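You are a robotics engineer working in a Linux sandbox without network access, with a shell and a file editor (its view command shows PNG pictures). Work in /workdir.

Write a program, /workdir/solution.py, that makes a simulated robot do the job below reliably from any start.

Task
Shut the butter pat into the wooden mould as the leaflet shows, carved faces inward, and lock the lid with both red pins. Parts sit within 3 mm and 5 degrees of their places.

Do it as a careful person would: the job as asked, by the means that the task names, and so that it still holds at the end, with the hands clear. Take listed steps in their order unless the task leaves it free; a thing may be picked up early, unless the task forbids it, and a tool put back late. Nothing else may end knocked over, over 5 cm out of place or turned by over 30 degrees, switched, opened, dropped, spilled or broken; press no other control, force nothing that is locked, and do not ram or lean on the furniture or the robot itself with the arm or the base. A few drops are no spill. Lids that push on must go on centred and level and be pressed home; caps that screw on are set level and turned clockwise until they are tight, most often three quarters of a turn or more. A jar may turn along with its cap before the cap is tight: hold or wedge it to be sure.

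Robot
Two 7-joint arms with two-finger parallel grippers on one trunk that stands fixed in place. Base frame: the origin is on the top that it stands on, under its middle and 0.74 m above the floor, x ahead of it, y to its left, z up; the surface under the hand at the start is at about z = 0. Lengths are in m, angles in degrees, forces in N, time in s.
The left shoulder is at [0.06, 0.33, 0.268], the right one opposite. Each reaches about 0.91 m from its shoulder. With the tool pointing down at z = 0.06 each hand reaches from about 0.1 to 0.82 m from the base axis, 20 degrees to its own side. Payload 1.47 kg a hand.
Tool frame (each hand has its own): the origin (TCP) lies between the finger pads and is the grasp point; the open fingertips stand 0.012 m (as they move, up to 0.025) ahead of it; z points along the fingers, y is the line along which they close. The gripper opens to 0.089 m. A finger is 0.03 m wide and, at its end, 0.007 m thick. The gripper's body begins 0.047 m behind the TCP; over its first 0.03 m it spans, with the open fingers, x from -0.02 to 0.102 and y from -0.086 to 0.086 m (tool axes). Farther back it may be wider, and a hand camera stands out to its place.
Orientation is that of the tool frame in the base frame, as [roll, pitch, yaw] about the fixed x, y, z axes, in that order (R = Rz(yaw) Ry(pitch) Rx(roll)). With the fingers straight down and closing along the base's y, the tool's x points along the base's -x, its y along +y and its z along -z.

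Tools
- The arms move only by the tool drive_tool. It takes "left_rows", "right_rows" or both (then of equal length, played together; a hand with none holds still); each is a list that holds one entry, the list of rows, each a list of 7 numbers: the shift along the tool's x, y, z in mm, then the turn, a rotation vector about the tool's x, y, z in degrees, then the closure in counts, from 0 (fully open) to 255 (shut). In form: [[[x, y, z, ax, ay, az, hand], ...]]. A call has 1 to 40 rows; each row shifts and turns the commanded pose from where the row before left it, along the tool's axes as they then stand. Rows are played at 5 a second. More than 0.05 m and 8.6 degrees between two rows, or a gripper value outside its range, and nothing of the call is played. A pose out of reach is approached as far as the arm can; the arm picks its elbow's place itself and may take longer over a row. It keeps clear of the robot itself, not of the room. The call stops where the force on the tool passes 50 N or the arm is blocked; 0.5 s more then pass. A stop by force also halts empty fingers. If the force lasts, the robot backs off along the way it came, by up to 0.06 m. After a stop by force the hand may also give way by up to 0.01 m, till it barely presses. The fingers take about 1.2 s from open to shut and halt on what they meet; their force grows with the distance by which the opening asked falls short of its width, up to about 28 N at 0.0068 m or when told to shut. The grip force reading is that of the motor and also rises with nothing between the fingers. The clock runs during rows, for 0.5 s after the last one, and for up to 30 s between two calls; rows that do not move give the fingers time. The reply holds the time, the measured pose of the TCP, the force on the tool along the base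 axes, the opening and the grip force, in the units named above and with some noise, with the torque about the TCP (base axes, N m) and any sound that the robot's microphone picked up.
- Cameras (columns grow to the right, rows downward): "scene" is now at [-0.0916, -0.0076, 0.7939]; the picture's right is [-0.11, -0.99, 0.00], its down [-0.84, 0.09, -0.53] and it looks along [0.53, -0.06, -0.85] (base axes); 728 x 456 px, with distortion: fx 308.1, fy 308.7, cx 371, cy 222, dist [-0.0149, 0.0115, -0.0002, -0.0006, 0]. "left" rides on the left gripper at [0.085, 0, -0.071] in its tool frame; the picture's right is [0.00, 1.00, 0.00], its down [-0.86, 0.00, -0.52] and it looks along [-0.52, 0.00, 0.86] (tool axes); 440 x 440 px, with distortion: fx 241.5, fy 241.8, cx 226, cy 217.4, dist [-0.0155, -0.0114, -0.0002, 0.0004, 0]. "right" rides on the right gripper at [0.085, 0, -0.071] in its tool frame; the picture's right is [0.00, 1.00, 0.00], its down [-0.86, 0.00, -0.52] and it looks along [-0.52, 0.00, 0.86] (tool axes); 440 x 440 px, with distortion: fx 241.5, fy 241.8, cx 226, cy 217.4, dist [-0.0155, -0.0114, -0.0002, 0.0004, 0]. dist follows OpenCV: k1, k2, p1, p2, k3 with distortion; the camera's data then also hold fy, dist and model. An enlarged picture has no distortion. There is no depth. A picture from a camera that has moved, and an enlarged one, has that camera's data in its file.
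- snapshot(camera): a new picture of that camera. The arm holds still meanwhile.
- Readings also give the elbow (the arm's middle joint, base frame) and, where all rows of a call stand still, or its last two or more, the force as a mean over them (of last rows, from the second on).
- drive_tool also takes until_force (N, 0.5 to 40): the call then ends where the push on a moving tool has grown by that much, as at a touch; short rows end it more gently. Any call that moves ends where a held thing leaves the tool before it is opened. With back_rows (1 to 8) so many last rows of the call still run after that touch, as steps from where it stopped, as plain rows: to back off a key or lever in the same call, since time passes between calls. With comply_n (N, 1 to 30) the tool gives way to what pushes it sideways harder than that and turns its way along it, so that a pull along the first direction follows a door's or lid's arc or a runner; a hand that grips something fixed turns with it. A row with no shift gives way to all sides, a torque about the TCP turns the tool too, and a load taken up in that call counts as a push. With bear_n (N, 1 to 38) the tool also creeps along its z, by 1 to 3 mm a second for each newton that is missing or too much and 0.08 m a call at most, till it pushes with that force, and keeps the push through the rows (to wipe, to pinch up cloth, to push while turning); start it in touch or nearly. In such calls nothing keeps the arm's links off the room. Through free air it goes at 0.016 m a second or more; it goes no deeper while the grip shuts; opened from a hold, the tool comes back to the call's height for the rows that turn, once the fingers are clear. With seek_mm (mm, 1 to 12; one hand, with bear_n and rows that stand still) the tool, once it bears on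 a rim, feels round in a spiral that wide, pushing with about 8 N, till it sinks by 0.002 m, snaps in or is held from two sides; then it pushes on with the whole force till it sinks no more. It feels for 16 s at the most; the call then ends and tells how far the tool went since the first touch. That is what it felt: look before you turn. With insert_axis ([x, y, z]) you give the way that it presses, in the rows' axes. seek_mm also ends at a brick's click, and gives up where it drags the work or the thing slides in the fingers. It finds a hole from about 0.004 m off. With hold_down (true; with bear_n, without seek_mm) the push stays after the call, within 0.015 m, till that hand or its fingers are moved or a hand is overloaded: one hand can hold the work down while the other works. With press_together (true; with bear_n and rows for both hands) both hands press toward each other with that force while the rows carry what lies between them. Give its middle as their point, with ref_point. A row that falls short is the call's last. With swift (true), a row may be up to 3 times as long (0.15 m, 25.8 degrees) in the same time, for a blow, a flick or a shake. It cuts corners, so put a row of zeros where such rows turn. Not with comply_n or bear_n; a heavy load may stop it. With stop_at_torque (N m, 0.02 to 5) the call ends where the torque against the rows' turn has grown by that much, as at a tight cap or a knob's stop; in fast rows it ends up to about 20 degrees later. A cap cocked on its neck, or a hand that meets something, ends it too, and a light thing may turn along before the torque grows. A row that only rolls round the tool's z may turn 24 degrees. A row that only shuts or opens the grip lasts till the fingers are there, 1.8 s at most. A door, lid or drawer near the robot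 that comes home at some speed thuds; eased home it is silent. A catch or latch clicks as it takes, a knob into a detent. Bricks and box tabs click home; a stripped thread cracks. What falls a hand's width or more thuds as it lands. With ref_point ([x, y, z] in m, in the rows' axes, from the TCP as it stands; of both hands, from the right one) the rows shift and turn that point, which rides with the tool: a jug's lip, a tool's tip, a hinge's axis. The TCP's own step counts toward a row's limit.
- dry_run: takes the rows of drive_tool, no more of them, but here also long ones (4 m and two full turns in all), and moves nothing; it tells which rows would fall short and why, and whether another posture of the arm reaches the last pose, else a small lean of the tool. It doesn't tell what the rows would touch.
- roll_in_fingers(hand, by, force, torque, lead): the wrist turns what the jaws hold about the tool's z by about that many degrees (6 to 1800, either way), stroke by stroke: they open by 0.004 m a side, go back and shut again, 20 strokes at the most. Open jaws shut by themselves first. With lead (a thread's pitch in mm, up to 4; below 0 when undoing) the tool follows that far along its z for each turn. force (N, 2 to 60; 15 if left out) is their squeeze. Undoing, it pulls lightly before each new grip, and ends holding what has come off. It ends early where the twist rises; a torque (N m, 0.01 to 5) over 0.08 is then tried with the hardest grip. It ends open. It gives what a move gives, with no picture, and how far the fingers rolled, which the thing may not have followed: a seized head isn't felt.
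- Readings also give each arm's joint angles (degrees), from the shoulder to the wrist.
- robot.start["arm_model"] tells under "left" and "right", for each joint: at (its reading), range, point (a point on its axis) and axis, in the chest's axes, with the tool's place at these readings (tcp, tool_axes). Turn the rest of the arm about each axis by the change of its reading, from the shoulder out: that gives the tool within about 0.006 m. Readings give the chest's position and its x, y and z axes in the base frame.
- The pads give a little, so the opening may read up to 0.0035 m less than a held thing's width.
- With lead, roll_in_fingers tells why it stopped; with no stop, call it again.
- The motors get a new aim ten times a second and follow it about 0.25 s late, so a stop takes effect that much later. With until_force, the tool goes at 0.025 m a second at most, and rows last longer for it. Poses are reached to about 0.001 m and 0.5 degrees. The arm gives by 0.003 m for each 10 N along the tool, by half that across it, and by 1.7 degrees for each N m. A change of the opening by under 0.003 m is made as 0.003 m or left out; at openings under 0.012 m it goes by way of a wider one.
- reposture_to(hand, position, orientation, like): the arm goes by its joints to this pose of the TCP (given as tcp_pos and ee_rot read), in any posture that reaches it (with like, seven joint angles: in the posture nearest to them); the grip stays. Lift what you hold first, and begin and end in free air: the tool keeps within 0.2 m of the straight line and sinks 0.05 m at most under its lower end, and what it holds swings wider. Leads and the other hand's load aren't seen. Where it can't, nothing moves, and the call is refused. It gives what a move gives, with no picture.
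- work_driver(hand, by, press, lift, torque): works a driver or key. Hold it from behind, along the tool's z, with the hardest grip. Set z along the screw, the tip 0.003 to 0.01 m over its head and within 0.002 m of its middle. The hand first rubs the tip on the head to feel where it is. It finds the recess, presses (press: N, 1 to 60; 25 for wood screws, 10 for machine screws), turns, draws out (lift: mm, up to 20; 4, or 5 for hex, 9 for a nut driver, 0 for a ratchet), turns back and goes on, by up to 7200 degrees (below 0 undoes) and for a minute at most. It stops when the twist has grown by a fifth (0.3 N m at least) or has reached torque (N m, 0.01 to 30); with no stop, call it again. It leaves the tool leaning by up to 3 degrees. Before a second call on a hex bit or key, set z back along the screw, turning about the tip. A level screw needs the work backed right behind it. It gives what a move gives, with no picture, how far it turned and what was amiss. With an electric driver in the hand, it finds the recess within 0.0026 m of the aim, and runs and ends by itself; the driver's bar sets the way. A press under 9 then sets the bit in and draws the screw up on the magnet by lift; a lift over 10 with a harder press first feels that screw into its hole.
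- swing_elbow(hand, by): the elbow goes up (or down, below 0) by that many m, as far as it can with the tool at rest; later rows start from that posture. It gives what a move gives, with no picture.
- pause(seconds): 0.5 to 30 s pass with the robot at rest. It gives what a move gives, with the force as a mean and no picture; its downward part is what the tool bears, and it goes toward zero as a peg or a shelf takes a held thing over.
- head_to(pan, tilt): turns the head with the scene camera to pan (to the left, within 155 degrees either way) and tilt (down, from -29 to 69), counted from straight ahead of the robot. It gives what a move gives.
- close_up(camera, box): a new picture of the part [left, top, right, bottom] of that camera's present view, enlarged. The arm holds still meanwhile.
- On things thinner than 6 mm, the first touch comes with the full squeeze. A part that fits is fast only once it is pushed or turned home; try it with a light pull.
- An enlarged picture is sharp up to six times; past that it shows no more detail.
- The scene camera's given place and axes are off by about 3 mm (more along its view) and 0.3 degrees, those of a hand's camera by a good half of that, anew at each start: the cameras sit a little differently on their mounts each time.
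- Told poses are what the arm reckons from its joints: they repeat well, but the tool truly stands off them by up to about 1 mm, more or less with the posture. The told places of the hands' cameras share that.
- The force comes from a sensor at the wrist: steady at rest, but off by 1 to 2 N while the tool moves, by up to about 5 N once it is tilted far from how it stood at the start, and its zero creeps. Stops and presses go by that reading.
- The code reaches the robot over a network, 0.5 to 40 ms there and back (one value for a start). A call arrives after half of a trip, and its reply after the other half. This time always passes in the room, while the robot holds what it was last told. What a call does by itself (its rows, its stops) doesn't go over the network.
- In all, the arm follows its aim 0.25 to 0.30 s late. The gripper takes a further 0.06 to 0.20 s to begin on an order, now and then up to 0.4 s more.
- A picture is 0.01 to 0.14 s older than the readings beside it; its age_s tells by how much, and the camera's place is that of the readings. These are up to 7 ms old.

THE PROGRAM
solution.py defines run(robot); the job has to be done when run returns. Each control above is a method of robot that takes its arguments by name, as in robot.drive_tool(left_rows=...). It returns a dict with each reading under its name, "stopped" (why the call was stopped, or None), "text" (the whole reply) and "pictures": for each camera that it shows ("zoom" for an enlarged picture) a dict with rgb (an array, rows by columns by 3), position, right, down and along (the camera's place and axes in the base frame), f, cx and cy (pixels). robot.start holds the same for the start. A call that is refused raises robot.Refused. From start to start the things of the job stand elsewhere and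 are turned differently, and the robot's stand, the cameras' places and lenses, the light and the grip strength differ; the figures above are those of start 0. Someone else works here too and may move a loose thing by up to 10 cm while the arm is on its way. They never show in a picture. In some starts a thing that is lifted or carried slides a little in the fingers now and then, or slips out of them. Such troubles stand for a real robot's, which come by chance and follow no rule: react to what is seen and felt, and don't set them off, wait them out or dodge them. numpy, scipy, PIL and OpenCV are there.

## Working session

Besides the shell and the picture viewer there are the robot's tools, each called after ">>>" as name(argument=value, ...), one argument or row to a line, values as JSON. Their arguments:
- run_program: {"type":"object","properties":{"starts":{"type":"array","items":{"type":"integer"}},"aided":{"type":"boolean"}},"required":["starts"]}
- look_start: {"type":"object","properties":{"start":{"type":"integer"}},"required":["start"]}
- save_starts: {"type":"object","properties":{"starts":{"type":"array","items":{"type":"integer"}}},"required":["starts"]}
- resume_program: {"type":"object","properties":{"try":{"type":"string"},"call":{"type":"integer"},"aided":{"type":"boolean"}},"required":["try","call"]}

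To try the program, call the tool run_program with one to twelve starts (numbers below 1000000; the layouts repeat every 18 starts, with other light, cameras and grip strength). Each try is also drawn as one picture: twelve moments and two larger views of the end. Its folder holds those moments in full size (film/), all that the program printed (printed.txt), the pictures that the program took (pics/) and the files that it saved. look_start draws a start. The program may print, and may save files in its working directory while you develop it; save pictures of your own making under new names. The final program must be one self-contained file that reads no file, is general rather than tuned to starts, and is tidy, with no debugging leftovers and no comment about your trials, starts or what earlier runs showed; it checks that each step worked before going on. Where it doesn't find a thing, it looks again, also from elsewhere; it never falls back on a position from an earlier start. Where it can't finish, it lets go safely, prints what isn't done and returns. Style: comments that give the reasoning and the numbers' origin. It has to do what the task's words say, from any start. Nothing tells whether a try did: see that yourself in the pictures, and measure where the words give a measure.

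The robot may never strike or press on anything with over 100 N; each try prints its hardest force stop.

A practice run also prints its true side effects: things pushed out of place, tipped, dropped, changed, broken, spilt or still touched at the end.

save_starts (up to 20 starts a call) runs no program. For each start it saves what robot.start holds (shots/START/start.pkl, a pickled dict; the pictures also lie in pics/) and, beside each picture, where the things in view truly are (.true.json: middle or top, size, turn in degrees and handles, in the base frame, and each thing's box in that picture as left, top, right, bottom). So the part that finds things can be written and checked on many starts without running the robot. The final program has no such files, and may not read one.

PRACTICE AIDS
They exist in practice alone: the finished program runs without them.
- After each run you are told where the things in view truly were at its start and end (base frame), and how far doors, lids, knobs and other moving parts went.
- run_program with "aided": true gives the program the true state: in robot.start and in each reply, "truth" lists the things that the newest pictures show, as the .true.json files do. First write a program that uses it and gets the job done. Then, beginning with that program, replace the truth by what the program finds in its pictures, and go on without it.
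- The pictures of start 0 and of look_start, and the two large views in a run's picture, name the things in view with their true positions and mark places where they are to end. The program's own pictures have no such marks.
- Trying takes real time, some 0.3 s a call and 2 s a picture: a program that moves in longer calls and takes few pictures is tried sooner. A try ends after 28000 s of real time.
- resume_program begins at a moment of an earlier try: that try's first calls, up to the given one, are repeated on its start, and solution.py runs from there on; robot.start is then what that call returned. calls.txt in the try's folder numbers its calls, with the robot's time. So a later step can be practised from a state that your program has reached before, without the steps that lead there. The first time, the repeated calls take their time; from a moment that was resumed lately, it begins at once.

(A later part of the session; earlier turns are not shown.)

```bash
cd /workdir && cat dev/geo.py
```

```text
import itertools
import math

import cv2
import numpy as np
from scipy.spatial import ConvexHull, cKDTree
from scipy.spatial.transform import Rotation as Rot

MM = 0.001
X, Y, Z = np.eye(3)


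def pose(p=(0, 0, 0), R=np.eye(3)):
    T = np.eye(4)
    T[:3, :3], T[:3, 3] = R, p
    return T


def shift(x=0.0, y=0.0, z=0.0):
    return pose((x, y, z))


def turn(axis, degrees):
    return pose(R=Rot.from_rotvec(np.asarray(axis) * degrees, degrees=True).as_matrix())


def inv(T):
    return pose(-T[:3, :3].T @ T[:3, 3], T[:3, :3].T)


def apply(T, points):
    return points @ T[:3, :3].T + T[:3, 3]


def twist(v):
    """The pose made of a shift (m) and a rotation vector (rad)."""
    return pose(v[:3], Rot.from_rotvec(v[3:]).as_matrix())


def untwist(T):
    return np.r_[T[:3, 3], Rot.from_matrix(T[:3, :3]).as_rotvec()]


def heading(T):
    return math.degrees(math.atan2(T[1, 0], T[0, 0]))


def apart(A, B):
    """Distance (m) and angle (degrees) between two poses."""
    v = untwist(inv(A) @ B)
    return np.linalg.norm(v[:3]), math.degrees(np.linalg.norm(v[3:]))


def box(x, y, z):
    return list(itertools.product(x, y, z))


def prism(outline, z):
    return [(a, b, c) for a, b in outline for c in z]


def round_piece(profile, sides=24):
    """A solid of revolution about z from (radius, z) pairs."""
    angles = np.arange(sides) * 2 * np.pi / sides
    return [(r * math.cos(a), r * math.sin(a), z) for r, z in profile for a in angles]


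class Shape:
    """A union of convex pieces, each given by its corners in mm."""

    def __init__(self, pieces, spacing=2.5, bevel=0.0):
        self.hulls = [ConvexHull(np.array(piece, float) * MM) for piece in pieces]
        faces = [np.unique(h.equations.round(7), axis=0) for h in self.hulls]
        self.planes = np.concatenate(faces)
        self.first = np.cumsum([0] + [len(f) for f in faces[:-1]])
        self.corners = np.concatenate([h.points for h in self.hulls])
        self.middle = (self.corners.min(0) + self.corners.max(0)) / 2
        self.radius = np.linalg.norm(self.corners - self.middle, axis=1).max()
        if spacing:
            self._sample_edges(spacing * MM, bevel)

    def distance(self, points):
        """A lower bound of the distance to the shape; negative inside it."""
        d = points @ self.planes[:, :3].T + self.planes[:, 3]
        return np.maximum.reduceat(d, self.first, axis=-1).min(-1)

    def hides(self, eye, points, grow):
        """Which points the shape, grown by `grow`, hides from the eye."""
        height = self.planes[:, :3] @ eye + self.planes[:, 3] - grow
        rate = (points - eye) @ self.planes[:, :3].T
        rate[rate == 0] = 1e-12
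        t = -height / rate
        enter = np.maximum.reduceat(np.where(rate < 0, t, 0), self.first, axis=1)
        leave = np.minimum.reduceat(np.where(rate > 0, t, 1), self.first, axis=1)
        return (np.maximum(enter, 0) < np.minimum(leave, 1)).any(1)

    def _sample_edges(self, spacing, bevel):
        rows = []
        for hull in self.hulls:
            for i, neighbours in enumerate(hull.neighbors):
                for j in neighbours[neighbours > i]:
                    n1, n2 = hull.equations[i, :3], hull.equations[j, :3]
                    if n1 @ n2 > 0.9999:
                        continue
                    a, b = hull.points[np.intersect1d(hull.simplices[i], hull.simplices[j])]
                    length = np.linalg.norm(b - a)
                    count = max(1, round(length / spacing))
                    rows += [(a + (b - a) * (k + 0.5) / count, (b - a) / length, n1, n2) for k in range(count)]
        points, along, n1, n2 = np.array(rows).transpose(1, 0, 2)
        # Where pieces join, the solid fills half or all of a small ring round the seam: that is no edge.
        angles = (np.arange(24) + 0.37) * 2 * np.pi / 24
        ring = np.cos(angles)[:, None, None] * n1 + np.sin(angles)[:, None, None] * np.cross(along, n1)
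        filled = (self.distance(points + 0.3 * MM * ring) < 0).mean(0)
        sharp = (n1 * n2).sum(1) < 0.6
        real = np.where(sharp, (abs(filled - 0.5) > 0.1) & (filled < 0.9), filled < 0.55)
        real[cKDTree(points).query_pairs(0.1 * MM, output_type="ndarray")[:, 1]] = False
        # The wood's edges are rounded, so they show a little inside the sharp corner.
        points = points - (sharp & (filled < 0.5))[:, None] * bevel * MM * (n1 + n2)
        self.points, self.along, self.n1, self.n2, self.sharp = (a[real] for a in (points, along, n1, n2, sharp))


class Body:
    """A shape at a pose."""

    def __init__(self, shape, T):
        self.shape, self.T = shape, T

    def hides(self, eye, points, grow):
        back = inv(self.T)
        return self.shape.hides(apply(back, eye), apply(back, points), grow)


class View:
    """An undistorted picture with its camera's pose (x right, y down, z along)."""

    def __init__(self, picture, correction=np.eye(4), blockers=()):
        self.f, self.c = picture["f"], np.array([picture["cx"], picture["cy"]])
        rgb = np.ascontiguousarray(picture["rgb"][..., :3], np.uint8)
        if "dist" in picture:
            K = np.array([[self.f, 0, self.c[0]], [0, picture["fy"], self.c[1]], [0, 0, 1]])
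            square = np.array([[self.f, 0, self.c[0]], [0, self.f, self.c[1]], [0, 0, 1]])
            maps = cv2.initUndistortRectifyMap(K, np.array(picture["dist"], float), None, square, rgb.shape[1::-1], cv2.CV_32F)
            rgb = cv2.remap(rgb, *maps, cv2.INTER_CUBIC, borderMode=cv2.BORDER_REPLICATE)
        self.rgb = rgb
        self.smooth = cv2.GaussianBlur(rgb.astype(np.float32), (0, 0), 0.8)
        self.size = np.array(rgb.shape[1::-1])
        axes = Rot.from_matrix(np.array([picture[k] for k in ("right", "down", "along")]).T).as_matrix()
        self.T = pose(picture["position"], axes) @ correction
        self.blockers = list(blockers)

    @property
    def eye(self):
        return self.T[:3, 3]

    def project(self, points):
        local = (points - self.eye) @ self.T[:3, :3]
        return self.c + self.f * local[..., :2] / np.maximum(local[..., 2:], 1e-3)

    def inside(self, uv, border=3):
        return ((uv > border) & (uv < self.size - 1 - border)).all(-1)

    def sample(self, image, uv):
        uv = uv.astype(np.float32)
        return cv2.remap(image, uv[..., 0], uv[..., 1], cv2.INTER_LINEAR, borderMode=cv2.BORDER_REPLICATE)

    def visible_edges(self, shape, T, others=()):
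        """Indices of the shape's edge points that this view shows."""
        eye = apply(inv(T), self.eye)
        ray = eye - shape.points
        ray /= np.linalg.norm(ray, axis=1)[:, None]
        c1, c2 = (ray * shape.n1).sum(1), (ray * shape.n2).sum(1)
        outline = c1 * c2 <= 0
        crease = shape.sharp & (np.minimum(c1, c2) > 0.08)
        points = apply(T, shape.points)
        keep = (outline | crease) & (abs((ray * shape.along).sum(1)) < 0.985) & self.inside(self.project(points))
        index = np.flatnonzero(keep)
        index = index[~shape.hides(eye, shape.points[index] + 0.6 * MM * (shape.n1 + shape.n2)[index], -0.05 * MM)]
        for body in others:
            index = index[~body.hides(self.eye, points[index], 0.7 * MM)]
        for body in self.blockers:
            index = index[~body.hides(self.eye, points[index], 1.5 * MM)]
        return index

    def edge_offsets(self, points, along, reach):
        """For each edge point: the picture's normal to it, the offset (px) of the likeliest
        colour step within `reach` px along that normal, and the step's contrast."""
        uv = self.project(points)
        tangent = self.project(points + 0.1 * MM * along) - uv
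        tangent /= np.linalg.norm(tangent, axis=1)[:, None] + 1e-12
        normal = tangent @ np.array([[0, 1], [-1, 0]])
        steps = np.arange(-math.ceil(2 * reach) - 2, math.ceil(2 * reach) + 3) / 2
        line = uv[:, None] + steps[:, None] * normal[:, None]
        profile = sum(self.sample(self.smooth, line + t * tangent[:, None]) for t in (-1.5, 0, 1.5)) / 3
        slope = np.linalg.norm(profile[:, 2:] - profile[:, :-2], axis=2)
        contrast = slope / (np.linalg.norm(profile[:, 1:-1], axis=2) + 60)
        before, here, after = slope[:, :-2], slope[:, 1:-1], slope[:, 2:]
        peak = (here >= before) & (here > after)
        merit = peak * np.minimum(contrast[:, 1:-1], 0.12) * np.exp(-0.5 * (steps[2:-2] / (0.6 * reach)) ** 2)
        pick = np.arange(len(uv)), merit.argmax(1)
        bend = np.minimum(before[pick] - 2 * here[pick] + after[pick], -1e-6)
        offset = steps[2:-2][pick[1]] + 0.25 * np.clip((before[pick] - after[pick]) / bend, -1, 1)
        return normal, offset, contrast[:, 1:-1][pick] * peak[pick]

    def pixel_rates(self, points, normal):
        """How fast each point's image moves along its normal (px) as the point moves (m)."""
        local = (points - self.eye) @ self.T[:3, :3]
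        sideways = normal * self.f / local[:, 2:]
        return np.c_[sideways, -(sideways * local[:, :2]).sum(1) / local[:, 2]] @ self.T[:3, :3].T


def spread(shifts, turns):
    """Standard deviations of a pose along and about its own axes, from mm and degrees."""
    return np.r_[np.broadcast_to(shifts, 3) * MM, np.radians(np.broadcast_to(turns, 3))]


def fit(shape, T, views, sigma, others=(), reach=(8, 5, 3, 2, 1.5), prior=None):
    """Draws the shape's edges onto the pictures' edges by robust least squares.

    Returns the pose, the share of visible edge points that found an edge, and their number."""
    prior = T if prior is None else prior
    share, count = 0.0, 0
    for r in reach:
        rows, offsets, weights = [], [], []
        for view in views:
            index = view.visible_edges(shape, T, others)
            if len(index):
                points = apply(T, shape.points[index])
                normal, offset, contrast = view.edge_offsets(points, shape.along[index] @ T[:3, :3].T, r)
                rate = view.pixel_rates(points, normal) @ T[:3, :3]
                rows.append(np.c_[rate, np.cross(shape.points[index], rate)])
                offsets.append(offset)
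                weights.append(np.clip((contrast - 0.008) / 0.04, 0, 1))
        if not rows:
            return T, 0.0, 0
        J, offset, weight = np.concatenate(rows), np.concatenate(offsets), np.concatenate(weights)
        drift, step = untwist(inv(prior) @ T), np.zeros(6)
        for scale in (r, r / 2, r / 3, r / 3):
            w = weight / (1 + ((offset - J @ step) / scale) ** 2) ** 2 / max(1.0, r / 2) ** 2
            step = np.linalg.solve(J.T * w @ J + np.diag(sigma ** -2.0), J.T * w @ offset - drift / sigma ** 2)
        T = T @ twist(step)
        share, count = float(np.mean((abs(offset - J @ step) < 1.0) & (weight > 0.15))), len(offset)
    return T, share, count
```

```bash
cd /workdir && cat dev/arm.py
```

```text
from geo import *
import functools


# ---------------------------------------------------------------------------------------------
# The hand (mm, tool frame), measured in pictures taken by the other hand's camera
# ---------------------------------------------------------------------------------------------

WIDEST = 88.7 * MM


def mirrored(pieces, axis):
    flip = np.where(np.arange(3) == axis, -1, 1)
    return list(pieces) + [np.array(piece) * flip for piece in pieces]


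def fingertip(opening):
    """How far the fingertips stand ahead of the TCP: they swing on 55 mm links."""
    return math.sqrt((55 * MM) ** 2 - (opening / 2 - 9 * MM) ** 2) - 30 * MM


def hand_pieces(opening):
    h, t = opening / 2 / MM, fingertip(opening) / MM
    knee_y, knee_z = np.interp(h, (5, 13, 27, 44), (55, 61, 74, 86)), np.interp(h, (5, 13, 27, 44), (-40, -44, -52, -66))

    def link(half_width, outline):
        return [(x, y, z) for x in (-half_width, half_width) for y, z in outline]

    finger = [box((-16, 16), (h, h + 7), (t - 42, t)),
              box((-8, 8), (h + 7, h + 13), (t - 42, t - 10)),
              link(14, [(h + 1, t - 42), (h + 16, t - 40), (h + 19, t - 46), (40, -58), (10, -58)]),
              link(9, [(h + 17, t - 42), (h + 10, t - 52), (knee_y, knee_z), (knee_y - 10, knee_z - 16)])]
    return mirrored(finger, 1) + [box((-24, 32), (-53, 53), (-150, -45))]


@functools.lru_cache(None)
def hand_shape(opening_mm):
    """What the hand hides from its own camera."""
    return Shape(hand_pieces(opening_mm * MM), spacing=None)


@functools.lru_cache(None)
def hand_points(opening_mm):
    """Points, 4 mm apart, on the edges of the hand with its camera, for checks of close fits."""
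    extras = [box((73, 106), (-20, 20), (-100, -62)), box((-58, -24), (-19, 19), (-118, -79))]
    points = []
    for piece in hand_pieces(opening_mm * MM) + extras:
        hull = ConvexHull(np.array(piece) * MM)
        for i, j in {tuple(sorted(e)) for s in hull.simplices for e in itertools.combinations(s, 2)}:
            a, b = hull.points[[i, j]]
            points.append(np.linspace(a, b, 2 + int(np.linalg.norm(b - a) / (4 * MM))))
    points = np.unique(np.concatenate(points).round(5), axis=0)
    return points[points[:, 2] > -0.12]


def hand_gap(T, opening, bodies):
    """The least distance between the hand at T and the bodies or the table."""
    points = apply(T, hand_points(round(opening / MM)))
    gap = points[:, 2].min()
    for body in bodies:
        local = apply(inv(body.T), points)
        local = local[((local > body.shape.corners.min(0) - 0.02) & (local < body.shape.corners.max(0) + 0.02)).all(1)]
        if len(local):
            gap = min(gap, body.shape.distance(local).min())
    return min(gap, 0.02)


# ---------------------------------------------------------------------------------------------
# The arms: kinematics, postures and paths
# ---------------------------------------------------------------------------------------------

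# robot.start["arm_model"] turned back to all joints at zero, where the arm points straight up
# and its joints turn about z and y by turns. The left arm is the right one's mirror image.
UPPER_ARM, FOREARM, WRIST = np.array([[52.5, 0, 293], [-77.5, 0, 342.5], [-76, 0, 247]]) * MM
TOOL_AT_ZERO = np.diag([-1.0, -1, 1])

# Balls that fill the links, laid over the scene camera's pictures: link, centre from the
# shoulder, elbow or wrist (mm, link axes), radius.
LINK_BALLS = np.array([
    (0, 0, 0, -235, 65), (0, 0, 0, -165, 55), (0, 0, 0, -100, 55), (0, 0, 0, -45, 55), (0, 0, 10, 0, 58),
    (1, 0, 85, 0, 54), (1, 0, 85, 55, 50), (1, 0, 80, 110, 54), (1, 0, 10, 115, 56), (1, 0, 0, 170, 52),
    (2, -45, 0, -70, 52), (2, -15, 0, -20, 56), (2, 0, 0, 10, 52),
    (3, 0, -80, 0, 52), (3, -38, -80, 42, 50), (3, -72, -75, 80, 50), (3, -77, -5, 85, 52), (3, -77, 0, 140, 47),
    (4, 0, 0, -150, 46), (4, 0, 0, -100, 46), (4, 0, 25, -55, 48), (4, 0, 45, 0, 46),
    (5, 0, -25, 0, 48), (5, -40, -15, 0, 48), (5, -76, 0, 5, 50), (5, -76, 0, 60, 45)], float)
# The head's post and neck (x, y, z, radius; m).
NECK = np.array([(0, 0, z, 0.06) for z in (0.02, 0.1, 0.18, 0.26, 0.34)]
                + [(-0.025 * k, 0, 0.34 + 0.09 * k, 0.06) for k in range(1, 5)] + [(-0.11, 0, 0.8, 0.1)])
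# Out to the side and high up, the shoulder's bulge to the rear: clear of the view and of the other arm.
PARKED = np.radians([90, -15, -165, 75, 0, 92, 0])


def about(axis, angle):
    c, s, o = np.cos(angle), np.sin(angle), np.zeros_like(angle)
    rows = [c, o, s, o, o + 1, o, -s, o, c] if axis == "y" else [c, -s, o, s, c, o, o, o, o + 1]
    return np.stack(rows, -1).reshape(np.shape(angle) + (3, 3))


def ball_gaps(a, b):
    """Distances between two sets of balls (..., n, 4) and (..., m, 4)."""
    squares = (a[..., :3] ** 2).sum(-1)[..., None] + (b[..., :3] ** 2).sum(-1)[..., None, :] \
        - 2 * a[..., :3] @ np.swapaxes(b[..., :3], -1, -2)
    return np.sqrt(np.maximum(squares, 0)) - a[..., 3:] - b[..., None, :, 3]


def between(A, B, step, degrees):
    """Poses on the straight way from A (left out) to B."""
    way = untwist(inv(A) @ B)
    count = max(1, math.ceil(max(np.linalg.norm(way[:3]) / step, np.linalg.norm(way[3:]) / math.radians(degrees)) - 1e-6))
    return [A @ twist(way * k / count) for k in range(1, count + 1)]


class Chain:
    """One arm's geometry. Postures are arrays (..., 7) in radians."""

    def __init__(self, name, start):
        side = 1 if name == "right" else -1
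        model = start["arm_model"][name]
        self.shoulder = np.array(start["chest position"]) + model["point"][0]
        self.sense = np.array([side, 1, side, 1, side, 1, side])
        self.limits = np.radians(model["range"])
        self.limits[3, 1] = math.radians(170)      # here the forearm meets the upper arm
        self.link = LINK_BALLS[:, 0].astype(int)
        self.centres = LINK_BALLS[:, 1:4] * [1, side, 1] * MM

    def frames(self, q):
        q = q * self.sense
        R = list(itertools.accumulate((about("zy"[i % 2], q[..., i]) for i in range(7)), np.matmul))
        elbow = self.shoulder + R[2] @ UPPER_ARM
        wrist = elbow + R[3] @ FOREARM
        origins = [self.shoulder + 0 * elbow] * 3 + [elbow, wrist, wrist, wrist + R[5] @ WRIST]
        return np.stack(R, -3), np.stack(origins, -2)

    def tool(self, q):
        R, origins = self.frames(q)
        return pose(origins[6], R[6] @ TOOL_AT_ZERO)

    def jacobian(self, R, origins):
        axes = np.stack([R[..., i, :, 2 - i % 2] for i in range(7)], -2) * self.sense[:, None]
        return np.swapaxes(np.concatenate([np.cross(axes, origins[..., 6:, :] - origins), axes], -1), -1, -2)

    def solve(self, T):
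        """All postures that reach T, with the last joint in steps of 2 degrees."""
        q7 = np.radians(np.arange(-174, 175, 2.0))
        R6 = T[:3, :3] @ TOOL_AT_ZERO @ about("z", -q7)
        span = T[:3, 3] - R6 @ WRIST - self.shoulder
        a, b = np.linalg.norm(UPPER_ARM), np.linalg.norm(FOREARM)
        bend = ((span ** 2).sum(1) - a * a - b * b) / (2 * a * b)
        q4 = np.arccos(bend.clip(-1, 1)) + math.atan2(*UPPER_ARM[::2]) - math.atan2(*FOREARM[::2])
        span4, span6 = about("y", -q4) @ UPPER_ARM + FOREARM, np.einsum("nji,nj->ni", R6, span)
        lean = span4[:, 2] / np.hypot(span6[:, 0], span6[:, 2])
        found = []
        for wrist_way, shoulder_way in itertools.product((1, -1), repeat=2):
            q6 = np.arctan2(-span6[:, 0], span6[:, 2]) + wrist_way * np.arccos(lean.clip(-1, 1))
            span5 = np.einsum("nij,nj->ni", about("y", q6), span6)
            q5 = np.arctan2(span4[:, 1], span4[:, 0]) - np.arctan2(span5[:, 1], span5[:, 0])
            R3 = shoulder_way * R6 @ about("y", -q6) @ about("z", -q5) @ about("y", -q4)
            q1, q3 = np.arctan2(R3[:, 1, 2], R3[:, 0, 2]), np.arctan2(R3[:, 2, 1], -R3[:, 2, 0])
            q2 = shoulder_way * np.arccos((shoulder_way * R3[:, 2, 2]).clip(-1, 1))
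            found.append(np.stack([q1, q2, q3, q4, q5, q6, q7], 1)[(abs(bend) < 1) & (abs(lean) < 1)])
        q = (np.concatenate(found) * self.sense + np.pi) % (2 * np.pi) - np.pi
        return q[self.play(q) > 0]

    def follow(self, q, T):
        """The postures that drive_tool ends in: it moves the joints as little as it can."""
        for _ in range(3):
            R, origins = self.frames(q)
            error = np.c_[T[:3, 3] - origins[:, 6],
                          Rot.from_matrix(T[:3, :3] @ np.swapaxes(R[:, 6] @ TOOL_AT_ZERO, 1, 2)).as_rotvec()]
            J = self.jacobian(R, origins)
            Jt = np.swapaxes(J, 1, 2)
            q = q + (Jt @ np.linalg.solve(J @ Jt + 1e-5 * np.eye(6), error[..., None]))[..., 0]
        return q, np.linalg.norm(error, axis=1) < 2e-3

    def play(self, q):
        """Degrees left to the nearest joint limit."""
        return np.degrees(np.minimum(q - self.limits[:, 0], self.limits[:, 1] - q).min(-1))

    def strain(self, q):
        """0 for an easy posture; grows near limits and singular postures, and with a low elbow."""
        R, origins = self.frames(q)
        ease = np.linalg.svd(self.jacobian(R, origins) * np.array([[1], [1], [1], [0.3], [0.3], [0.3]]), compute_uv=False)[..., -1]
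        play = self.play(q)
        strain = (np.maximum(0, 25 - play) / 12) ** 2 + (np.maximum(0, 0.09 - ease) / 0.035) ** 2 \
            + (np.maximum(0, 0.42 - origins[..., 3, 2]) / 0.1) ** 2 + 0.1 * (q[..., 2] ** 2 + q[..., 4] ** 2)
        return np.where((play > 3) & (ease > 0.025), strain, np.inf)

    def balls(self, q, carried):
        """The links' balls, then those that ride on the tool, in the base frame."""
        R, origins = self.frames(q)
        anchor = np.array([0, 0, 3, 3, 4, 4])[self.link]
        links = origins[..., anchor, :] + (R[..., self.link, :, :] @ self.centres[..., None])[..., 0]
        riding = origins[..., 6:, :] + carried[:, :3] @ np.swapaxes(R[..., 6, :, :] @ TOOL_AT_ZERO, -1, -2)
        centres = np.concatenate([links, riding], -2)
        radii = np.r_[LINK_BALLS[:, 4] * MM, carried[:, 3]]
        return np.concatenate([centres, np.broadcast_to(radii[:, None], centres.shape[:-1] + (1,))], -1)

    def self_gap(self, balls):
        """The least distance between links that aren't neighbours, and to the neck."""
        link = np.r_[self.link, np.full(balls.shape[-2] - len(self.link), 7)]
        gaps = ball_gaps(balls, balls[..., :len(self.link), :])
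        gaps = np.where(link[:, None] - self.link >= 3, gaps, 1)
        return np.minimum(gaps.min((-1, -2)), ball_gaps(balls, NECK).min((-1, -2)))


def hand_balls(opening):
    h = opening / 2 / MM
    one_side = [(0, h + 5, 6, 25), (0, h + 12, -22, 22), (0, h + 32, -48, 24), (4, 25, -75, 42)]
    middle = [(0, 0, -130, 52), (88, 0, -80, 27), (52, 0, -108, 16), (-42, 0, -98, 28)]
    return np.concatenate([one_side, np.array(one_side) * [1, -1, 1, 1], middle]) * MM


def room_gap(balls, bodies):
    """The least distance of each set of balls from the table and the bodies."""
    gaps = balls[..., 2] - balls[..., 3]
    for body in bodies:
        near = np.linalg.norm(balls[..., :3] - apply(body.T, body.shape.middle), axis=-1) < body.shape.radius + 0.12
        if near.any():
            distance = body.shape.distance(apply(inv(body.T), balls[near][:, :3])) - balls[near][:, 3]
            gaps[near] = np.minimum(gaps[near], distance)
    return gaps.min(-1)
```

```bash
cd /workdir && cat dev/rig.py; cat dev/build.py
```

```text
from arm import *


class Trouble(Exception):
    """A step didn't work."""


# The hand camera's pose in the tool frame, from the robot's description.
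CAMERA = pose((0.085, 0, -0.071), Rot.from_matrix([[0, -0.8565, -0.5162], [1, 0, 0], [0, -0.5162, 0.8565]]).as_matrix())


class Arm(Chain):
    """One arm: its latest readings and its moves."""

    def __init__(self, rig, name):
        super().__init__(name, rig.robot.start)
        self.rig, self.name = rig, name
        self.note(rig.robot.start)
        self.aim = self.T               # the commanded pose, from which rows are counted
        self.closure = 0
        self.load = None                # what the hand holds: a Body in the tool frame
        self.lens = CAMERA              # the camera's pose as told, and its correction
        self.correction = np.eye(4)

    def note(self, reply):
        def read(key):
            return np.array(reply[f"{self.name}_{key}"], float)

        self.T = pose(read("tcp_pos"), Rot.from_euler("xyz", read("ee_rot"), degrees=True).as_matrix())
        self.q = np.radians(read("joint angles"))
        self.opening, self.squeeze = float(read("opening")), float(read("finger_force"))
        self.force = read("wrist_force")

    @property
    def other(self):
        return next(arm for arm in self.rig.arms if arm is not self)

    def riders(self, opening=None, load=None):
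        """Balls in the tool frame for the hand and for a load."""
        balls = hand_balls(self.opening if opening is None else opening)
        if load is not None:
            points = apply(load.T, load.shape.points[::len(load.shape.points) // 40])
            balls = np.r_[balls, np.c_[points, np.full(len(points), 8 * MM)]]
        return balls

    def standing(self):
        return self.balls(self.q, self.riders(load=self.load))

    # ----- straight moves

    def rows(self, poses):
        steps = [untwist(inv(A) @ B) for A, B in zip([self.aim] + poses, poses)]
        return [[*map(float, v[:3] / MM), *map(float, np.degrees(v[3:])), self.closure] for v in steps]

    def drive(self, poses, **options):
        """One row for each pose. Returns why the robot stopped, or None."""
        for i in range(0, len(poses), 40):
            part = poses[i:i + 40]
            reply = self.rig.call("drive_tool", **{f"{self.name}_rows": [self.rows(part)]}, **options)
            distance, angle = apart(self.T, part[-1])
            self.aim = self.T if reply["stopped"] or distance > 4 * MM or angle > 2 else part[-1]
            if reply["stopped"]:
                return reply["stopped"]
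        return None

    def move(self, T, step=0.025, **options):
        return self.drive(between(self.aim, T, step, 7), **options)

    def set_opening(self, opening):
        self.closure = int(round(255 * (1 - min(opening, WIDEST) / WIDEST)))
        return self.drive([self.aim])

    # ----- choosing postures

    def postures(self, poses, riders, bodies, keep=10):
        """Postures at poses[0] from which the straight ways through the other poses are free,
        with their costs, cheapest first. The other arm counts as parked."""
        path = [poses[0]] + [T for A, B in zip(poses, poses[1:]) for T in between(A, B, 0.04, 12)]
        parked = self.other.balls(PARKED, hand_balls(WIDEST))

        def cost(q):
            balls = self.balls(q, riders)
            links = balls[:, 10:len(LINK_BALLS)]
            gap = np.minimum.reduce([self.self_gap(balls), ball_gaps(balls, parked).min((1, 2)) - 0.005,
                                     self.rig.gap(links, bodies) - 0.005])
            return np.where(gap > 0.01, self.strain(q) + (np.maximum(0, 0.04 - gap) / 0.02) ** 2, np.inf)

        q = self.solve(path[-1])
        if len(q) == 0:
            return []
        q = q[np.argsort(self.strain(q))[:160]]
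        worst = cost(q)
        chosen = []
        for i in np.argsort(worst):
            if np.isfinite(worst[i]) and len(chosen) < keep and all(abs(q[i] - q[j]).max() > 0.35 for j in chosen):
                chosen.append(i)
        q, worst = q[chosen], worst[chosen]
        for T in path[-2::-1]:
            if len(q) == 0:
                return []
            q, reached = self.follow(q, T)
            worst = np.maximum(worst, np.where(reached, cost(q), np.inf))
            q, worst = q[np.isfinite(worst)], worst[np.isfinite(worst)]
        return [(worst[i], q[i]) for i in np.argsort(worst)]

    # ----- free moves by the joints

    def route(self, goal, bodies):
        """Postures to pass on the way to `goal`, found by growing random trees from both ends."""
        riders, other = self.riders(load=self.load), self.other.standing()

        def gap(q):
            balls = self.balls(q, riders)
            return np.minimum.reduce([self.self_gap(balls) + 0.005, ball_gaps(balls, other).min((1, 2)) - 0.01,
                                      self.rig.gap(balls[:, 10:], bodies)])

        ends = np.array([self.q, goal])
        allowed = np.minimum(gap(ends) - 0.003, 0.025)
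        lean = max(0.9 if self.load else 1.7, *(np.arccos(-self.frames(ends)[0][:, 6, 2, 2]) + 0.15))

        def free(a, b):
            q = np.linspace(a, b, 2 + int(abs(b - a).max() / 0.035))
            # Ends that are closer to something than 25 mm may be left at that distance.
            needed = np.minimum(0.025, (allowed + 0.05 * abs(q[:, None] - ends).max(2)).min(1))
            return (-self.frames(q)[0][:, 6, 2, 2] > math.cos(lean)).all() and (gap(q) > needed).all()

        if free(*ends):
            return [goal]
        random = np.random.default_rng(0)
        trees = [[ends[0]], [ends[1]]], [[None], [None]]
        for attempt in range(1500):
            side = attempt % 2
            nodes, others = trees[0][side], trees[0][1 - side]
            wish = ends[0] + random.random() * (ends[1] - ends[0]) + random.normal(0, 0.25 + attempt / 1200, 7)
            wish = wish.clip(self.limits[:, 0] + 0.1, self.limits[:, 1] - 0.1)
            near = int(np.linalg.norm(np.array(nodes) - wish, axis=1).argmin())
            new = nodes[near] + (wish - nodes[near]) * min(1, 0.6 / abs(wish - nodes[near]).max())
            if not free(nodes[near], new):
                continue
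            nodes.append(new)
            trees[1][side].append(near)
            meet = int(np.linalg.norm(np.array(others) - new, axis=1).argmin())
            if free(new, others[meet]):
                halves = []
                for tree, i in ((0, meet if side else len(nodes) - 1), (1, len(nodes) - 1 if side else meet)):
                    halves.append([])
                    while i is not None:
                        halves[-1].append(trees[0][tree][i])
                        i = trees[1][tree][i]
                way, short = halves[0][::-1] + halves[1], []
                while len(way) > 1:
                    way = way[next(k for k in range(len(way) - 1, 0, -1) if k == 1 or free(way[0], way[k])):]
                    short.append(way[0])
                return short
        return None

    def legs(self, a, b):
        """Splits a joint move till each leg keeps to reposture_to's corridor with room to spare."""
        places = self.frames(np.linspace(a, b, 15))[1][:, 6]
        straight = np.linspace(places[0], places[-1], 15)
        if np.linalg.norm(places - straight, axis=1).max() < 0.14 and places[:, 2].min() > straight[:, 2].min() - 0.035:
            return [b]
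        return self.legs(a, (a + b) / 2) + self.legs((a + b) / 2, b)

    def travel(self, goal, bodies):
        if abs(goal - self.q).max() < 0.02:
            return None
        route = self.route(goal, bodies)
        if route is None:
            raise Trouble(f"no free way for the {self.name} arm")
        for q in [leg for a, b in zip([self.q] + route, route) for leg in self.legs(a, b)]:
            T = self.tool(q)
            reply = self.rig.call("reposture_to", hand=self.name, position=T[:3, 3].tolist(), like=np.degrees(q).tolist(),
                                  orientation=Rot.from_matrix(T[:3, :3]).as_euler("xyz", degrees=True).tolist())
            self.aim = self.T if reply["stopped"] else T
            if reply["stopped"]:
                return reply["stopped"]
        return None

    # ----- pictures

    def look(self, points=None):
        """A picture from the hand's camera, enlarged round the points if there are any."""
        if points is None:
            picture = self.rig.call("snapshot", camera=self.name)["pictures"][self.name]
        else:
            lens = self.rig.robot.start["pictures"][self.name]
            picture = self.rig.close_up(self.name, lens, self.T @ CAMERA, points)
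        return View(picture, self.correction, [Body(hand_shape(round(self.opening / MM)), self.T)])


class Rig:
    """The robot with both arms."""

    def __init__(self, robot):
        self.robot = robot
        self.arms = [Arm(self, "left"), Arm(self, "right")]
        self.area = None                # the corners of the table's part that is known to be clear

    def call(self, control, **arguments):
        try:
            reply = getattr(self.robot, control)(**arguments)
        except self.robot.Refused as refusal:
            raise Trouble(f"{control} was refused: {refusal}") from None
        if "left_tcp_pos" in reply:
            for arm in self.arms:
                arm.note(reply)
        return reply

    def gap(self, balls, bodies):
        """Room round the balls. Where the cameras haven't surveyed, things up to 0.3 m tall may stand."""
        outside = 1.0 if self.area is None else np.maximum(self.area[0] - balls[..., :2], balls[..., :2] - self.area[1]).max(-1)
        return np.minimum(room_gap(balls, bodies), np.maximum(-outside, balls[..., 2] - 0.3 - balls[..., 3]).min(-1))

    def close_up(self, camera, lens, T, points):
        local = apply(inv(T), points)
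        uv = [lens["cx"], lens["cy"]] + lens["f"] * local[:, :2] / np.maximum(local[:, 2:], 0.02)
        size = np.array(lens["rgb"].shape[1::-1])
        low, high = uv.min(0).clip(0, size), uv.max(0).clip(0, size)
        half = size / 2 * np.clip(((high - low + 12) / size).max(), 1 / 6, 1)     # no more detail past 6 times
        middle = ((low + high) / 2).clip(half, size - half)
        corners = [int(v) for v in np.r_[middle - half, middle + half]]
        return self.call("close_up", camera=camera, box=corners)["pictures"]["zoom"]
import sys,re
out=''
for f in sys.argv[1:]:
    s=open(f'/workdir/dev/{f}.py').read()
    s=re.sub(r'^from (geo|arm|rig|parts|see|job|shapes) import \*\n','',s,flags=re.M)
    out+=s.rstrip('\n')+'\n\n'
open('/workdir/solution.py','w').write(out.rstrip('\n')+'\n')
```

```bash
cd /workdir && cat dev/shapes.py dev/dims.py dev/x1.py dev/rect.py dev/mont.py; cat tab.py; ls shots/1 shots/1/pics; ls runs/005_start19 runs/005_start19/pics | head -80
```

```text
from geo import *
def mirrored(pieces, axis):
    flip = np.where(np.arange(3) == axis, -1, 1)
    return list(pieces) + [np.array(p) * flip for p in pieces]
BASE_P=dict(L=100,W=66,H=16,gz=8,gy=40,gw=6,gl=61.2,px=78,pw=12,pt=6,top=115,hw=6,h0=89.5,h1=101.5)
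def base(L,W,H,gz,gy,gw,gl,px,pw,pt,top,hw,h0,h1):
    t=(-pt,pt)
    return [box((-L,L),(-W,W),(0,gz)),box((-L,L),(gw-gy,gy-gw),(gz,H))]+mirrored([box((-L,L),(gy+gw,W),(gz,H))]+mirrored([box((gl,L),(gy-gw,gy+gw),(gz,H))],0),1)+\
      mirrored([box((px-pw,px+pw),t,(H,h0)),box((px-pw,px+pw),t,(h1,top)),box((px-pw,px-hw),t,(h0,h1)),box((px+hw,px+pw),t,(h0,h1))],0)
TALL_P=dict(L=60,t=5,H=68,nx=40,nw=6,nz=37)
def tall(L,t,H,nx,nw,nz):
    return [box((-L,L),(-t,t),(0,nz)),box((nw-nx,nx-nw),(-t,t),(nz,H))]+mirrored([box((nx+nw,L),(-t,t),(nz,H))],0)
LOW_P=dict(L=60,t=5,H=60,nx=40,nw=6,nz=31)
def low(L,t,H,nx,nw,nz):
    return [box((-L,L),(-t,t),(nz,H)),box((nw-nx,nx-nw),(-t,t),(0,nz))]+mirrored([box((nx+nw,L),(-t,t),(0,nz))],0)
LID_P=dict(L=100,W=46,a=48,b=58,e=15,z0=8,z1=20,hx=78,hl=13.2,hw=7.2,kr=14,k0=28,k1=50,pl=33)
def lid(L,W,a,b,e,z0,z1,hx,hl,hw,kr,k0,k1,pl):
    z=(z0,z1)
    return [prism([(sx*x,sy*y) for x,y in ((a,W),(b,e)) for sx in (1,-1) for sy in (1,-1)],z),box((-pl,pl),(-pl,pl),(0,z0)),round_piece([(10,z1),(10,k0)]),round_piece([(kr-2,k0),(kr,k0+3),(kr,k1-3),(kr-1,k1-1),(kr-3,k1)])]+\
      mirrored([box((b,hx-hl),(-e,e),z),box((hx+hl,L),(-e,e),z)]+mirrored([box((hx-hl,hx+hl),(hw,e),z)],1),0)
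def draw(view,bodies,others=(),s=2,col=(0,255,0)):
    im=cv2.resize(view.rgb,None,fx=s,fy=s,interpolation=cv2.INTER_CUBIC)
    for b in bodies:
        i=view.visible_edges(b.shape,b.T,[o for o in list(bodies)+list(others) if o is not b])
        for u,v in (view.project(apply(b.T,b.shape.points[i]))+.5)*s-.5: cv2.circle(im,(int(round(u*16)),int(round(v*16))),12,col,-1,cv2.LINE_AA,4)
    return im
BUTTER_P=dict(r=28,H=46,f=3)
def butter(r,H,f): return [round_piece([(r-f,0),(r-.3*f,.3*f),(r,f),(r,H-f),(r-.3*f,H-.3*f),(r-f,H)],36)]
PIN_P=dict(r=5,L=35,c=3,e=3.3)
def pin(r,L,c,e): return [np.array(round_piece([(e,-L),(r,c-L),(r,L-c),(e,L)],20))[:,[2,0,1]]]
RACK_P=dict(L=90,W=130,H=10,rl=28,r0=6,r1=12,rt=22,c=7)
def plate(L,W,H,c): return prism([(sx*x,sy*y) for x,y in ((L,W-c*1.7),(L-c*.5,W-c*.5),(L-c*1.7,W)) for sx in (1,-1) for sy in (1,-1)],(0,H))
def rack(L,W,H,rl,r0,r1,rt,c): return [plate(L,W,H,c)]+[box((-rl,rl),(y+s*r0,y+s*r1),(H,rt)) for y in (-90,-30,30,90) for s in (1,-1)]
BOARD_P=dict(L=120,W=130,H=10,c=7,x0=20,x1=85,y=-65,d=22,t=3,w=11.5,g=5.5,top=26,seat=22)
def board(L,W,H,c,x0,x1,y,d,t,w,g,top,seat):
    return [plate(L,W,H,c)]+[b for x in (x0,x1) for yy in (y-d,y+d) for b in (box((x-w,x-g),(yy-t,yy+t),(H,top)),box((x+g,x+w),(yy-t,yy+t),(H,top)),box((x-g,x+g),(yy-t,yy+t),(H,seat)))]
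import sys,time,pickle; sys.path.insert(0,'dev')
from shapes import *; from mont import mont
np.set_printoptions(precision=2,suppress=True,linewidth=160)
def bundle(make,P,free,T,views,arms,others,sigma,iters=(8,5,4,3,2,2),bev=0.2,verbose=True):
    P=dict(P);P0=dict(P);P['bev']=bev;names=list(free)+['bev'];nd=len(names);T0=T
    told=[v.T.copy() for v in views];nv=len(views);armc={a:np.zeros(6) for a in set(arms)};al=sorted(armc);vc=np.zeros((nv,6))
    def mk(P): return Shape(make(**{k:v for k,v in P.items() if k!='bev'}),bevel=P['bev'])
    for it,r in enumerate(iters):
        S=mk(P);D=[]
        if it>=2:
            for k in names:
                S2=mk({**P,k:P[k]+0.003});d,i=cKDTree(S2.points).query(S.points);D.append(np.where((d<2e-5)[:,None],(S2.points[i]-S.points)/0.003,0))
        else: D=[0*S.points]*nd
        D=np.array(D);N=nd+6+6*len(al)+6*nv;Js=[];offs=[];ws=[]
        for j,v in enumerate(views):
            v.T=told[j]@twist(armc[arms[j]]+vc[j])
            i=v.visible_edges(S,T,others);pts=apply(T,S.points[i]);n,off,c=v.edge_offsets(pts,S.along[i]@T[:3,:3].T,r)
            rw=v.pixel_rates(pts,n);ro=rw@T[:3,:3];rc=rw@v.T[:3,:3];J=np.zeros((len(i),N))
            J[:,:nd]=np.einsum('kni,ni->nk',D[:,i],ro);J[:,nd:nd+6]=np.c_[ro,np.cross(S.points[i],ro)]
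            Jc=-np.c_[rc,np.cross(apply(inv(v.T),pts),rc)];a=nd+6+6*al.index(arms[j]);J[:,a:a+6]=Jc;b=nd+6+6*len(al)+6*j;J[:,b:b+6]=Jc
            Js.append(J);offs.append(off);ws.append(np.clip((c-.008)/.04,0,1))
        J,off,wt=map(np.concatenate,(Js,offs,ws))
        sg=np.r_[[1.0]*(nd-1),.001,sigma,np.tile(spread((1.2,1.2,5),.17),len(al)),np.tile(spread(.3,.05),nv)]
        drift=np.r_[[0]*nd,untwist(inv(T0)@T),np.concatenate([armc[a] for a in al]),vc.ravel()];step=np.zeros(N)
        for sc in (r,r/2,r/3,r/3):
            w=wt/(1+((off-J@step)/sc)**2)**2/max(1,r/2)**2
            H=J.T*w@J+np.diag(sg**-2.);step=np.linalg.solve(H,J.T*w@off-drift/sg**2)
        for k,n in enumerate(names): P[n]+=step[k]
        T=T@twist(step[nd:nd+6])
        for k,a in enumerate(al): armc[a]+=step[nd+6+6*k:nd+12+6*k]
        vc+=step[nd+6+6*len(al):].reshape(nv,6)
    sd=np.sqrt(np.diag(np.linalg.inv(H)))
    if verbose:
        print(make.__name__,' '.join(f'{n}={P[n]:.2f}±{sd[k]:.2f}' for k,n in enumerate(names)))
        print('   pose',T[:3,3]*1000,Rot.from_matrix(T[:3,:3]).as_euler('xyz',degrees=True),'share',np.mean(abs(off-J@step)<1).round(2),{a:np.r_[c[:3]*1000,np.degrees(c[3:])].round(2).tolist() for a,c in armc.items()})
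    return S,T
if __name__=='__main__':
  log,th=pickle.load(open('runs/005_start19/log.pkl','rb'))
  def V(*idx): return [View(log[i][1]) for i in idx],[log[i][3] for i in idx]
  flat=spread((3,3,.05),(.02,.02,2));ims=[]
  def go(make,P,free,T,idx,others=(),sigma=flat,**k):
    vs,arms=V(*idx);S,T=bundle(make,P,free,T,vs,arms,others,sigma,**k);ims.append(draw(vs[0],[Body(S,T)],others,s=1));return Body(S,T)
  go(base,BASE_P,'H gy gw gl px pw pt hw h0 h1'.split(),shift(.255,.103)@turn(Z,31),(4,5,6,7))
  sides=[Body(Shape(m(**P)),shift(x,y,.01)@turn(Z,-101)) for m,P,x,y in ((tall,TALL_P,.361,.339),(low,LOW_P,.302,.35),(tall,TALL_P,.243,.362),(low,LOW_P,.185,.374))]
  R=go(rack,RACK_P,'rl r0 r1 rt'.split(),shift(.273,.356)@turn(Z,-101),(10,8,9,11,12),sides)
  go(tall,TALL_P,'t nx nw nz'.split(),sides[0].T,(8,9,10),[R]+sides[1:])
  go(low,LOW_P,'t nx nw nz'.split(),sides[3].T,(11,12),[R]+sides[:3])
  Ld=go(lid,LID_P,'W a b e z0 z1 hx hl hw kr k0'.split(),shift(.322,-.288,.01)@turn(Z,81),(14,13))
  ps=[go(pin,PIN_P,'c e'.split(),shift(.197,-.251,.027)@turn(Z,2),(16,15,17),sigma=spread((3,3,.3),(.01,.02,2)),bev=0),Body(Shape(pin(**PIN_P)),shift(.199,-.316,.027)@turn(Z,2))]
  B=go(butter,BUTTER_P,'f'.split(),shift(.181,-.175,.01),(18,19),sigma=spread((3,3,.3),.01),bev=0)
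  go(board,BOARD_P,'x0 x1 y d t w g top'.split(),shift(.261,-.229)@turn(Z,-88),(15,13,14,16,17),ps+[B,Ld])
  mont(ims,'pics/a.png',4)
from rig import *
import time,pickle
def camera_pose(target,head,elev,dist,off=10):
    Rt=turn(Z,head)@turn(Y,-(59-elev+0))@turn(Z,180)@turn(X,180)
    ray=(Rt@CAMERA@turn(X,off))[:3,2]
    return pose(np.array(target)-ray*dist-Rt[:3,:3]@CAMERA[:3,3],Rt[:3,:3])
def run(robot):
    rig=Rig(robot);L,R=rig.arms;t0=time.time();log=[]
    things={}
    def learn(r):
        tr=r.get('truth') or []
        for t in (tr['things'] if isinstance(tr,dict) else tr): things[(t['name'],tuple(t['centre']))]=t
    learn(robot.start)
    for a in rig.arms:
        a.move(shift(z=max(0,.37-a.T[2,3]))@a.T)
    print('up',time.time()-t0)
    for a in rig.arms:
        a.travel(PARKED,[]);print(a.name,np.degrees(a.q-PARKED).round(),time.time()-t0)
    r=rig.call('head_to',pan=0,tilt=60);print(list(r['pictures']),time.time()-t0)
    r=rig.call('snapshot',camera='scene');learn(r);log.append(('scene',r['pictures']['scene'],None,None));print(time.time()-t0)
    for b in ([130,100,400,330],[330,100,600,330],[240,40,500,240]):
        r=rig.call('close_up',camera='scene',box=b);log.append(('scenezoom',r['pictures']['zoom'],None,None));print(r['text'],r['pictures']['zoom']['rgb'].shape,time.time()-t0)
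    th=list(things.values());print([t['name'] for t in th])
    bodies=[Body(Shape([box(*[(-s*500,s*500) for s in t['size']])],None),shift(*t['centre'])@turn(Z,t['yaw'])) for t in th]
    P=np.array([t['centre'][:2] for t in th]+[(0,.33),(0,-.33)]);rig.area=np.array([P.min(0)-.2,P.max(0)+.2])
    def named(n): return [t for t in th if t['name']==n]
    def shot(tag,t,heads,elev,dist,half):
        c=np.array(t['centre'])
        for hd in heads:
            T=camera_pose(c,t['yaw']+hd,elev,dist)
            if hand_gap(T,WIDEST,bodies)<.02: print('tight',tag,hd);continue
            opts=[(cst+.15*abs(q-a.q).max()+(0 if abs(a.q-PARKED).max()>.2 else 1),a,q) for a in rig.arms for cst,q in a.postures([T],a.riders(),bodies)]
            if not opts: print('none',tag,hd);continue
            cst,a,q=min(opts,key=lambda o:o[0])
            try:
                a.other.travel(PARKED,bodies);st=a.travel(q,bodies)
            except Trouble as e: print('trouble',e);continue
            rig.call('pause',seconds=.5)
            pic=rig.close_up(a.name,robot.start['pictures'][a.name],a.T@CAMERA,c+np.array(box(*[(-h,h) for h in half]))@turn(Z,t['yaw'])[:3,:3].T)
            log.append((tag,pic,a.T,a.name));print(tag,hd,a.name,round(cst,1),st,abs(np.degrees(a.q-q)).max().round(),round(time.time()-t0))
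        return a
    shot('base',named('butter mould base')[0],(60,120,-60,-120),50,.25,(.1,.06,.055))
    s=named('tall carved side');shot('tall',s[0],(50,130,-60),40,.24,(.06,.04,.035))
    s=named('low carved side');shot('low',s[1],(-50,-130,60),35,.24,(.06,.04,.035))
    shot('lid',named('mould lid')[0],(80,-80,10),50,.22,(.1,.05,.025))
    shot('pin',named('locking pin')[0],(0,80,-70),50,.2,(.02,.04,.015))
    a=shot('butter',named('butter pat')[0],(0,120,-120),40,.21,(.03,.03,.025))
    # precision
    T0=shift(.33,-.1 if a is R else .1,.28)@turn(Z,90)@turn(X,180);a.travel(a.postures([T0],a.riders(),bodies)[0][1],bodies)
    rnd=np.random.default_rng(0)
    for step in (.025,.004,.002):
        for i in range(5):
            T=shift(*rnd.normal(0,.002,3))@T0@turn(Z,rnd.normal(0,.5))
            a.move(shift(z=step*3)@T);a.move(T,step=step*1.001);e=untwist(inv(T)@a.T);rig.call('pause',seconds=.5);e2=untwist(inv(T)@a.T)
            print(step,(e[:3]*1000).round(1),np.degrees(e[3:]).round(1),(e2[:3]*1000).round(1),round(time.time()-t0))
    pickle.dump((log,th),open('log.pkl','wb'))
import numpy as np, cv2, json
from PIL import Image
def load(f):
    c=json.load(open(f.replace('.png','.json'))); c['rgb']=np.array(Image.open(f).convert('RGB'))
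    for k in ('position','right','down','along'): c[k]=np.array(c[k],float)
    return c
def proj(c,P):
    d=P-c['position']; z=d@c['along']; x=d@c['right']/z; y=d@c['down']/z
    if 'dist' in c:
        k1,k2,p1,p2,k3=c['dist']; r=x*x+y*y; g=1+r*(k1+r*(k2+r*k3))
        x,y=x*g+2*p1*x*y+p2*(r+2*x*x),y*g+p1*(r+2*y*y)+2*p2*x*y
    return np.stack([c['cx']+c['f']*x,c['cy']+c.get('fy',c['f'])*y],-1)
def rect(c,o,ex,ey,xr,yr,s=4,grid=10,gamma=1):
    """image of the plane o+x ex+y ey (mm), y up"""
    xs=np.arange(xr[0]*s,xr[1]*s)/s; ys=np.arange(yr[1]*s,yr[0]*s,-1)/s
    P=np.array(o)+(xs[None,:,None]*np.array(ex)+ys[:,None,None]*np.array(ey))/1000
    uv=proj(c,P).astype(np.float32)
    im=cv2.remap(c['rgb'],uv[...,0],uv[...,1],cv2.INTER_CUBIC)
    im=(255*(im/255.)**gamma).astype(np.uint8)
    if grid:
        ov=im.copy()
        for x in range(-300,300,grid):
            if xr[0]<x<xr[1]:
                u=int((x-xr[0])*s); cv2.line(ov,(u,0),(u,im.shape[0]),(0,255,255),1)
                if x%(2*grid)==0: cv2.putText(im,str(x),(u+1,10),0,.35,(255,255,0),1);cv2.putText(ov,str(x),(u+1,10),0,.35,(255,255,0),1)
            if yr[0]<x<yr[1]:
                v=int((yr[1]-x)*s); cv2.line(ov,(0,v),(im.shape[1],v),(0,255,255),1)
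                if x%(2*grid)==0: cv2.putText(im,str(x),(1,v-1),0,.35,(255,255,0),1);cv2.putText(ov,str(x),(1,v-1),0,.35,(255,255,0),1)
        im=cv2.addWeighted(im,.7,ov,.3,0)
    return im
import sys
from PIL import Image
def mont(files,out,cols=2,scale=1.0):
    ims=[Image.open(f).convert('RGB') if isinstance(f,str) else Image.fromarray(f) for f in files]
    ims=[i.resize((int(i.width*scale),int(i.height*scale)),Image.LANCZOS) for i in ims]
    w=max(i.width for i in ims);h=max(i.height for i in ims)
    M=Image.new('RGB',(w*cols,h*((len(ims)+cols-1)//cols)))
    for k,i in enumerate(ims): M.paste(i,((k%cols)*w,(k//cols)*h))
    M.save(out)
if __name__=='__main__':
    mont(sys.argv[4:],sys.argv[1],int(sys.argv[2]),float(sys.argv[3]))
import json,pickle,glob
for s in range(18):
    d=pickle.load(open(f'shots/{s}/start.pkl','rb'))
    print('==',s,d['left_tcp_pos'],d['left_ee_rot'],d['right_tcp_pos'],d['right_ee_rot'],d['head pan, tilt'],d['chest position'])
    seen={}
    for c in ['scene','left','right']:
        for t in json.load(open(f'shots/{s}/pics/000_{c}.true.json'))['things']:
            seen[(t['name'],tuple(t['centre']))]=t
    for t in seen.values():
        print('   ',t['name'],t['centre'],t['size'],t['yaw'],t['foot_top_z'], {k:v for k,v in t.items() if k not in ('name','centre','size','yaw','foot_top_z','box','tilt')} or '')
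shots/1:
pics
start.pkl

shots/1/pics:
000_left.json
000_left.png
000_left.true.json
000_right.json
000_right.png
000_right.true.json
000_scene.json
000_scene.png
000_scene.true.json
runs/005_start19:
calls.txt
film
film.png
log.pkl
pics
printed.txt
solution.py

runs/005_start19/pics:
000_left.json
000_left.png
000_right.json
000_right.png
000_scene.json
000_scene.png
011_scene.json
011_scene.png
012_zoom.json
012_zoom.png
013_zoom.json
013_zoom.png
014_zoom.json
014_zoom.png
021_zoom.json
021_zoom.png
026_zoom.json
026_zoom.png
032_zoom.json
032_zoom.png
036_zoom.json
036_zoom.png
041_zoom.json
041_zoom.png
046_zoom.json
046_zoom.png
052_zoom.json
052_zoom.png
056_zoom.json
056_zoom.png
068_zoom.json
068_zoom.png
075_zoom.json
075_zoom.png
080_zoom.json
080_zoom.png
085_zoom.json
085_zoom.png
097_zoom.json
097_zoom.png
103_zoom.json
103_zoom.png
107_zoom.json
107_zoom.png
114_zoom.json
114_zoom.png
```

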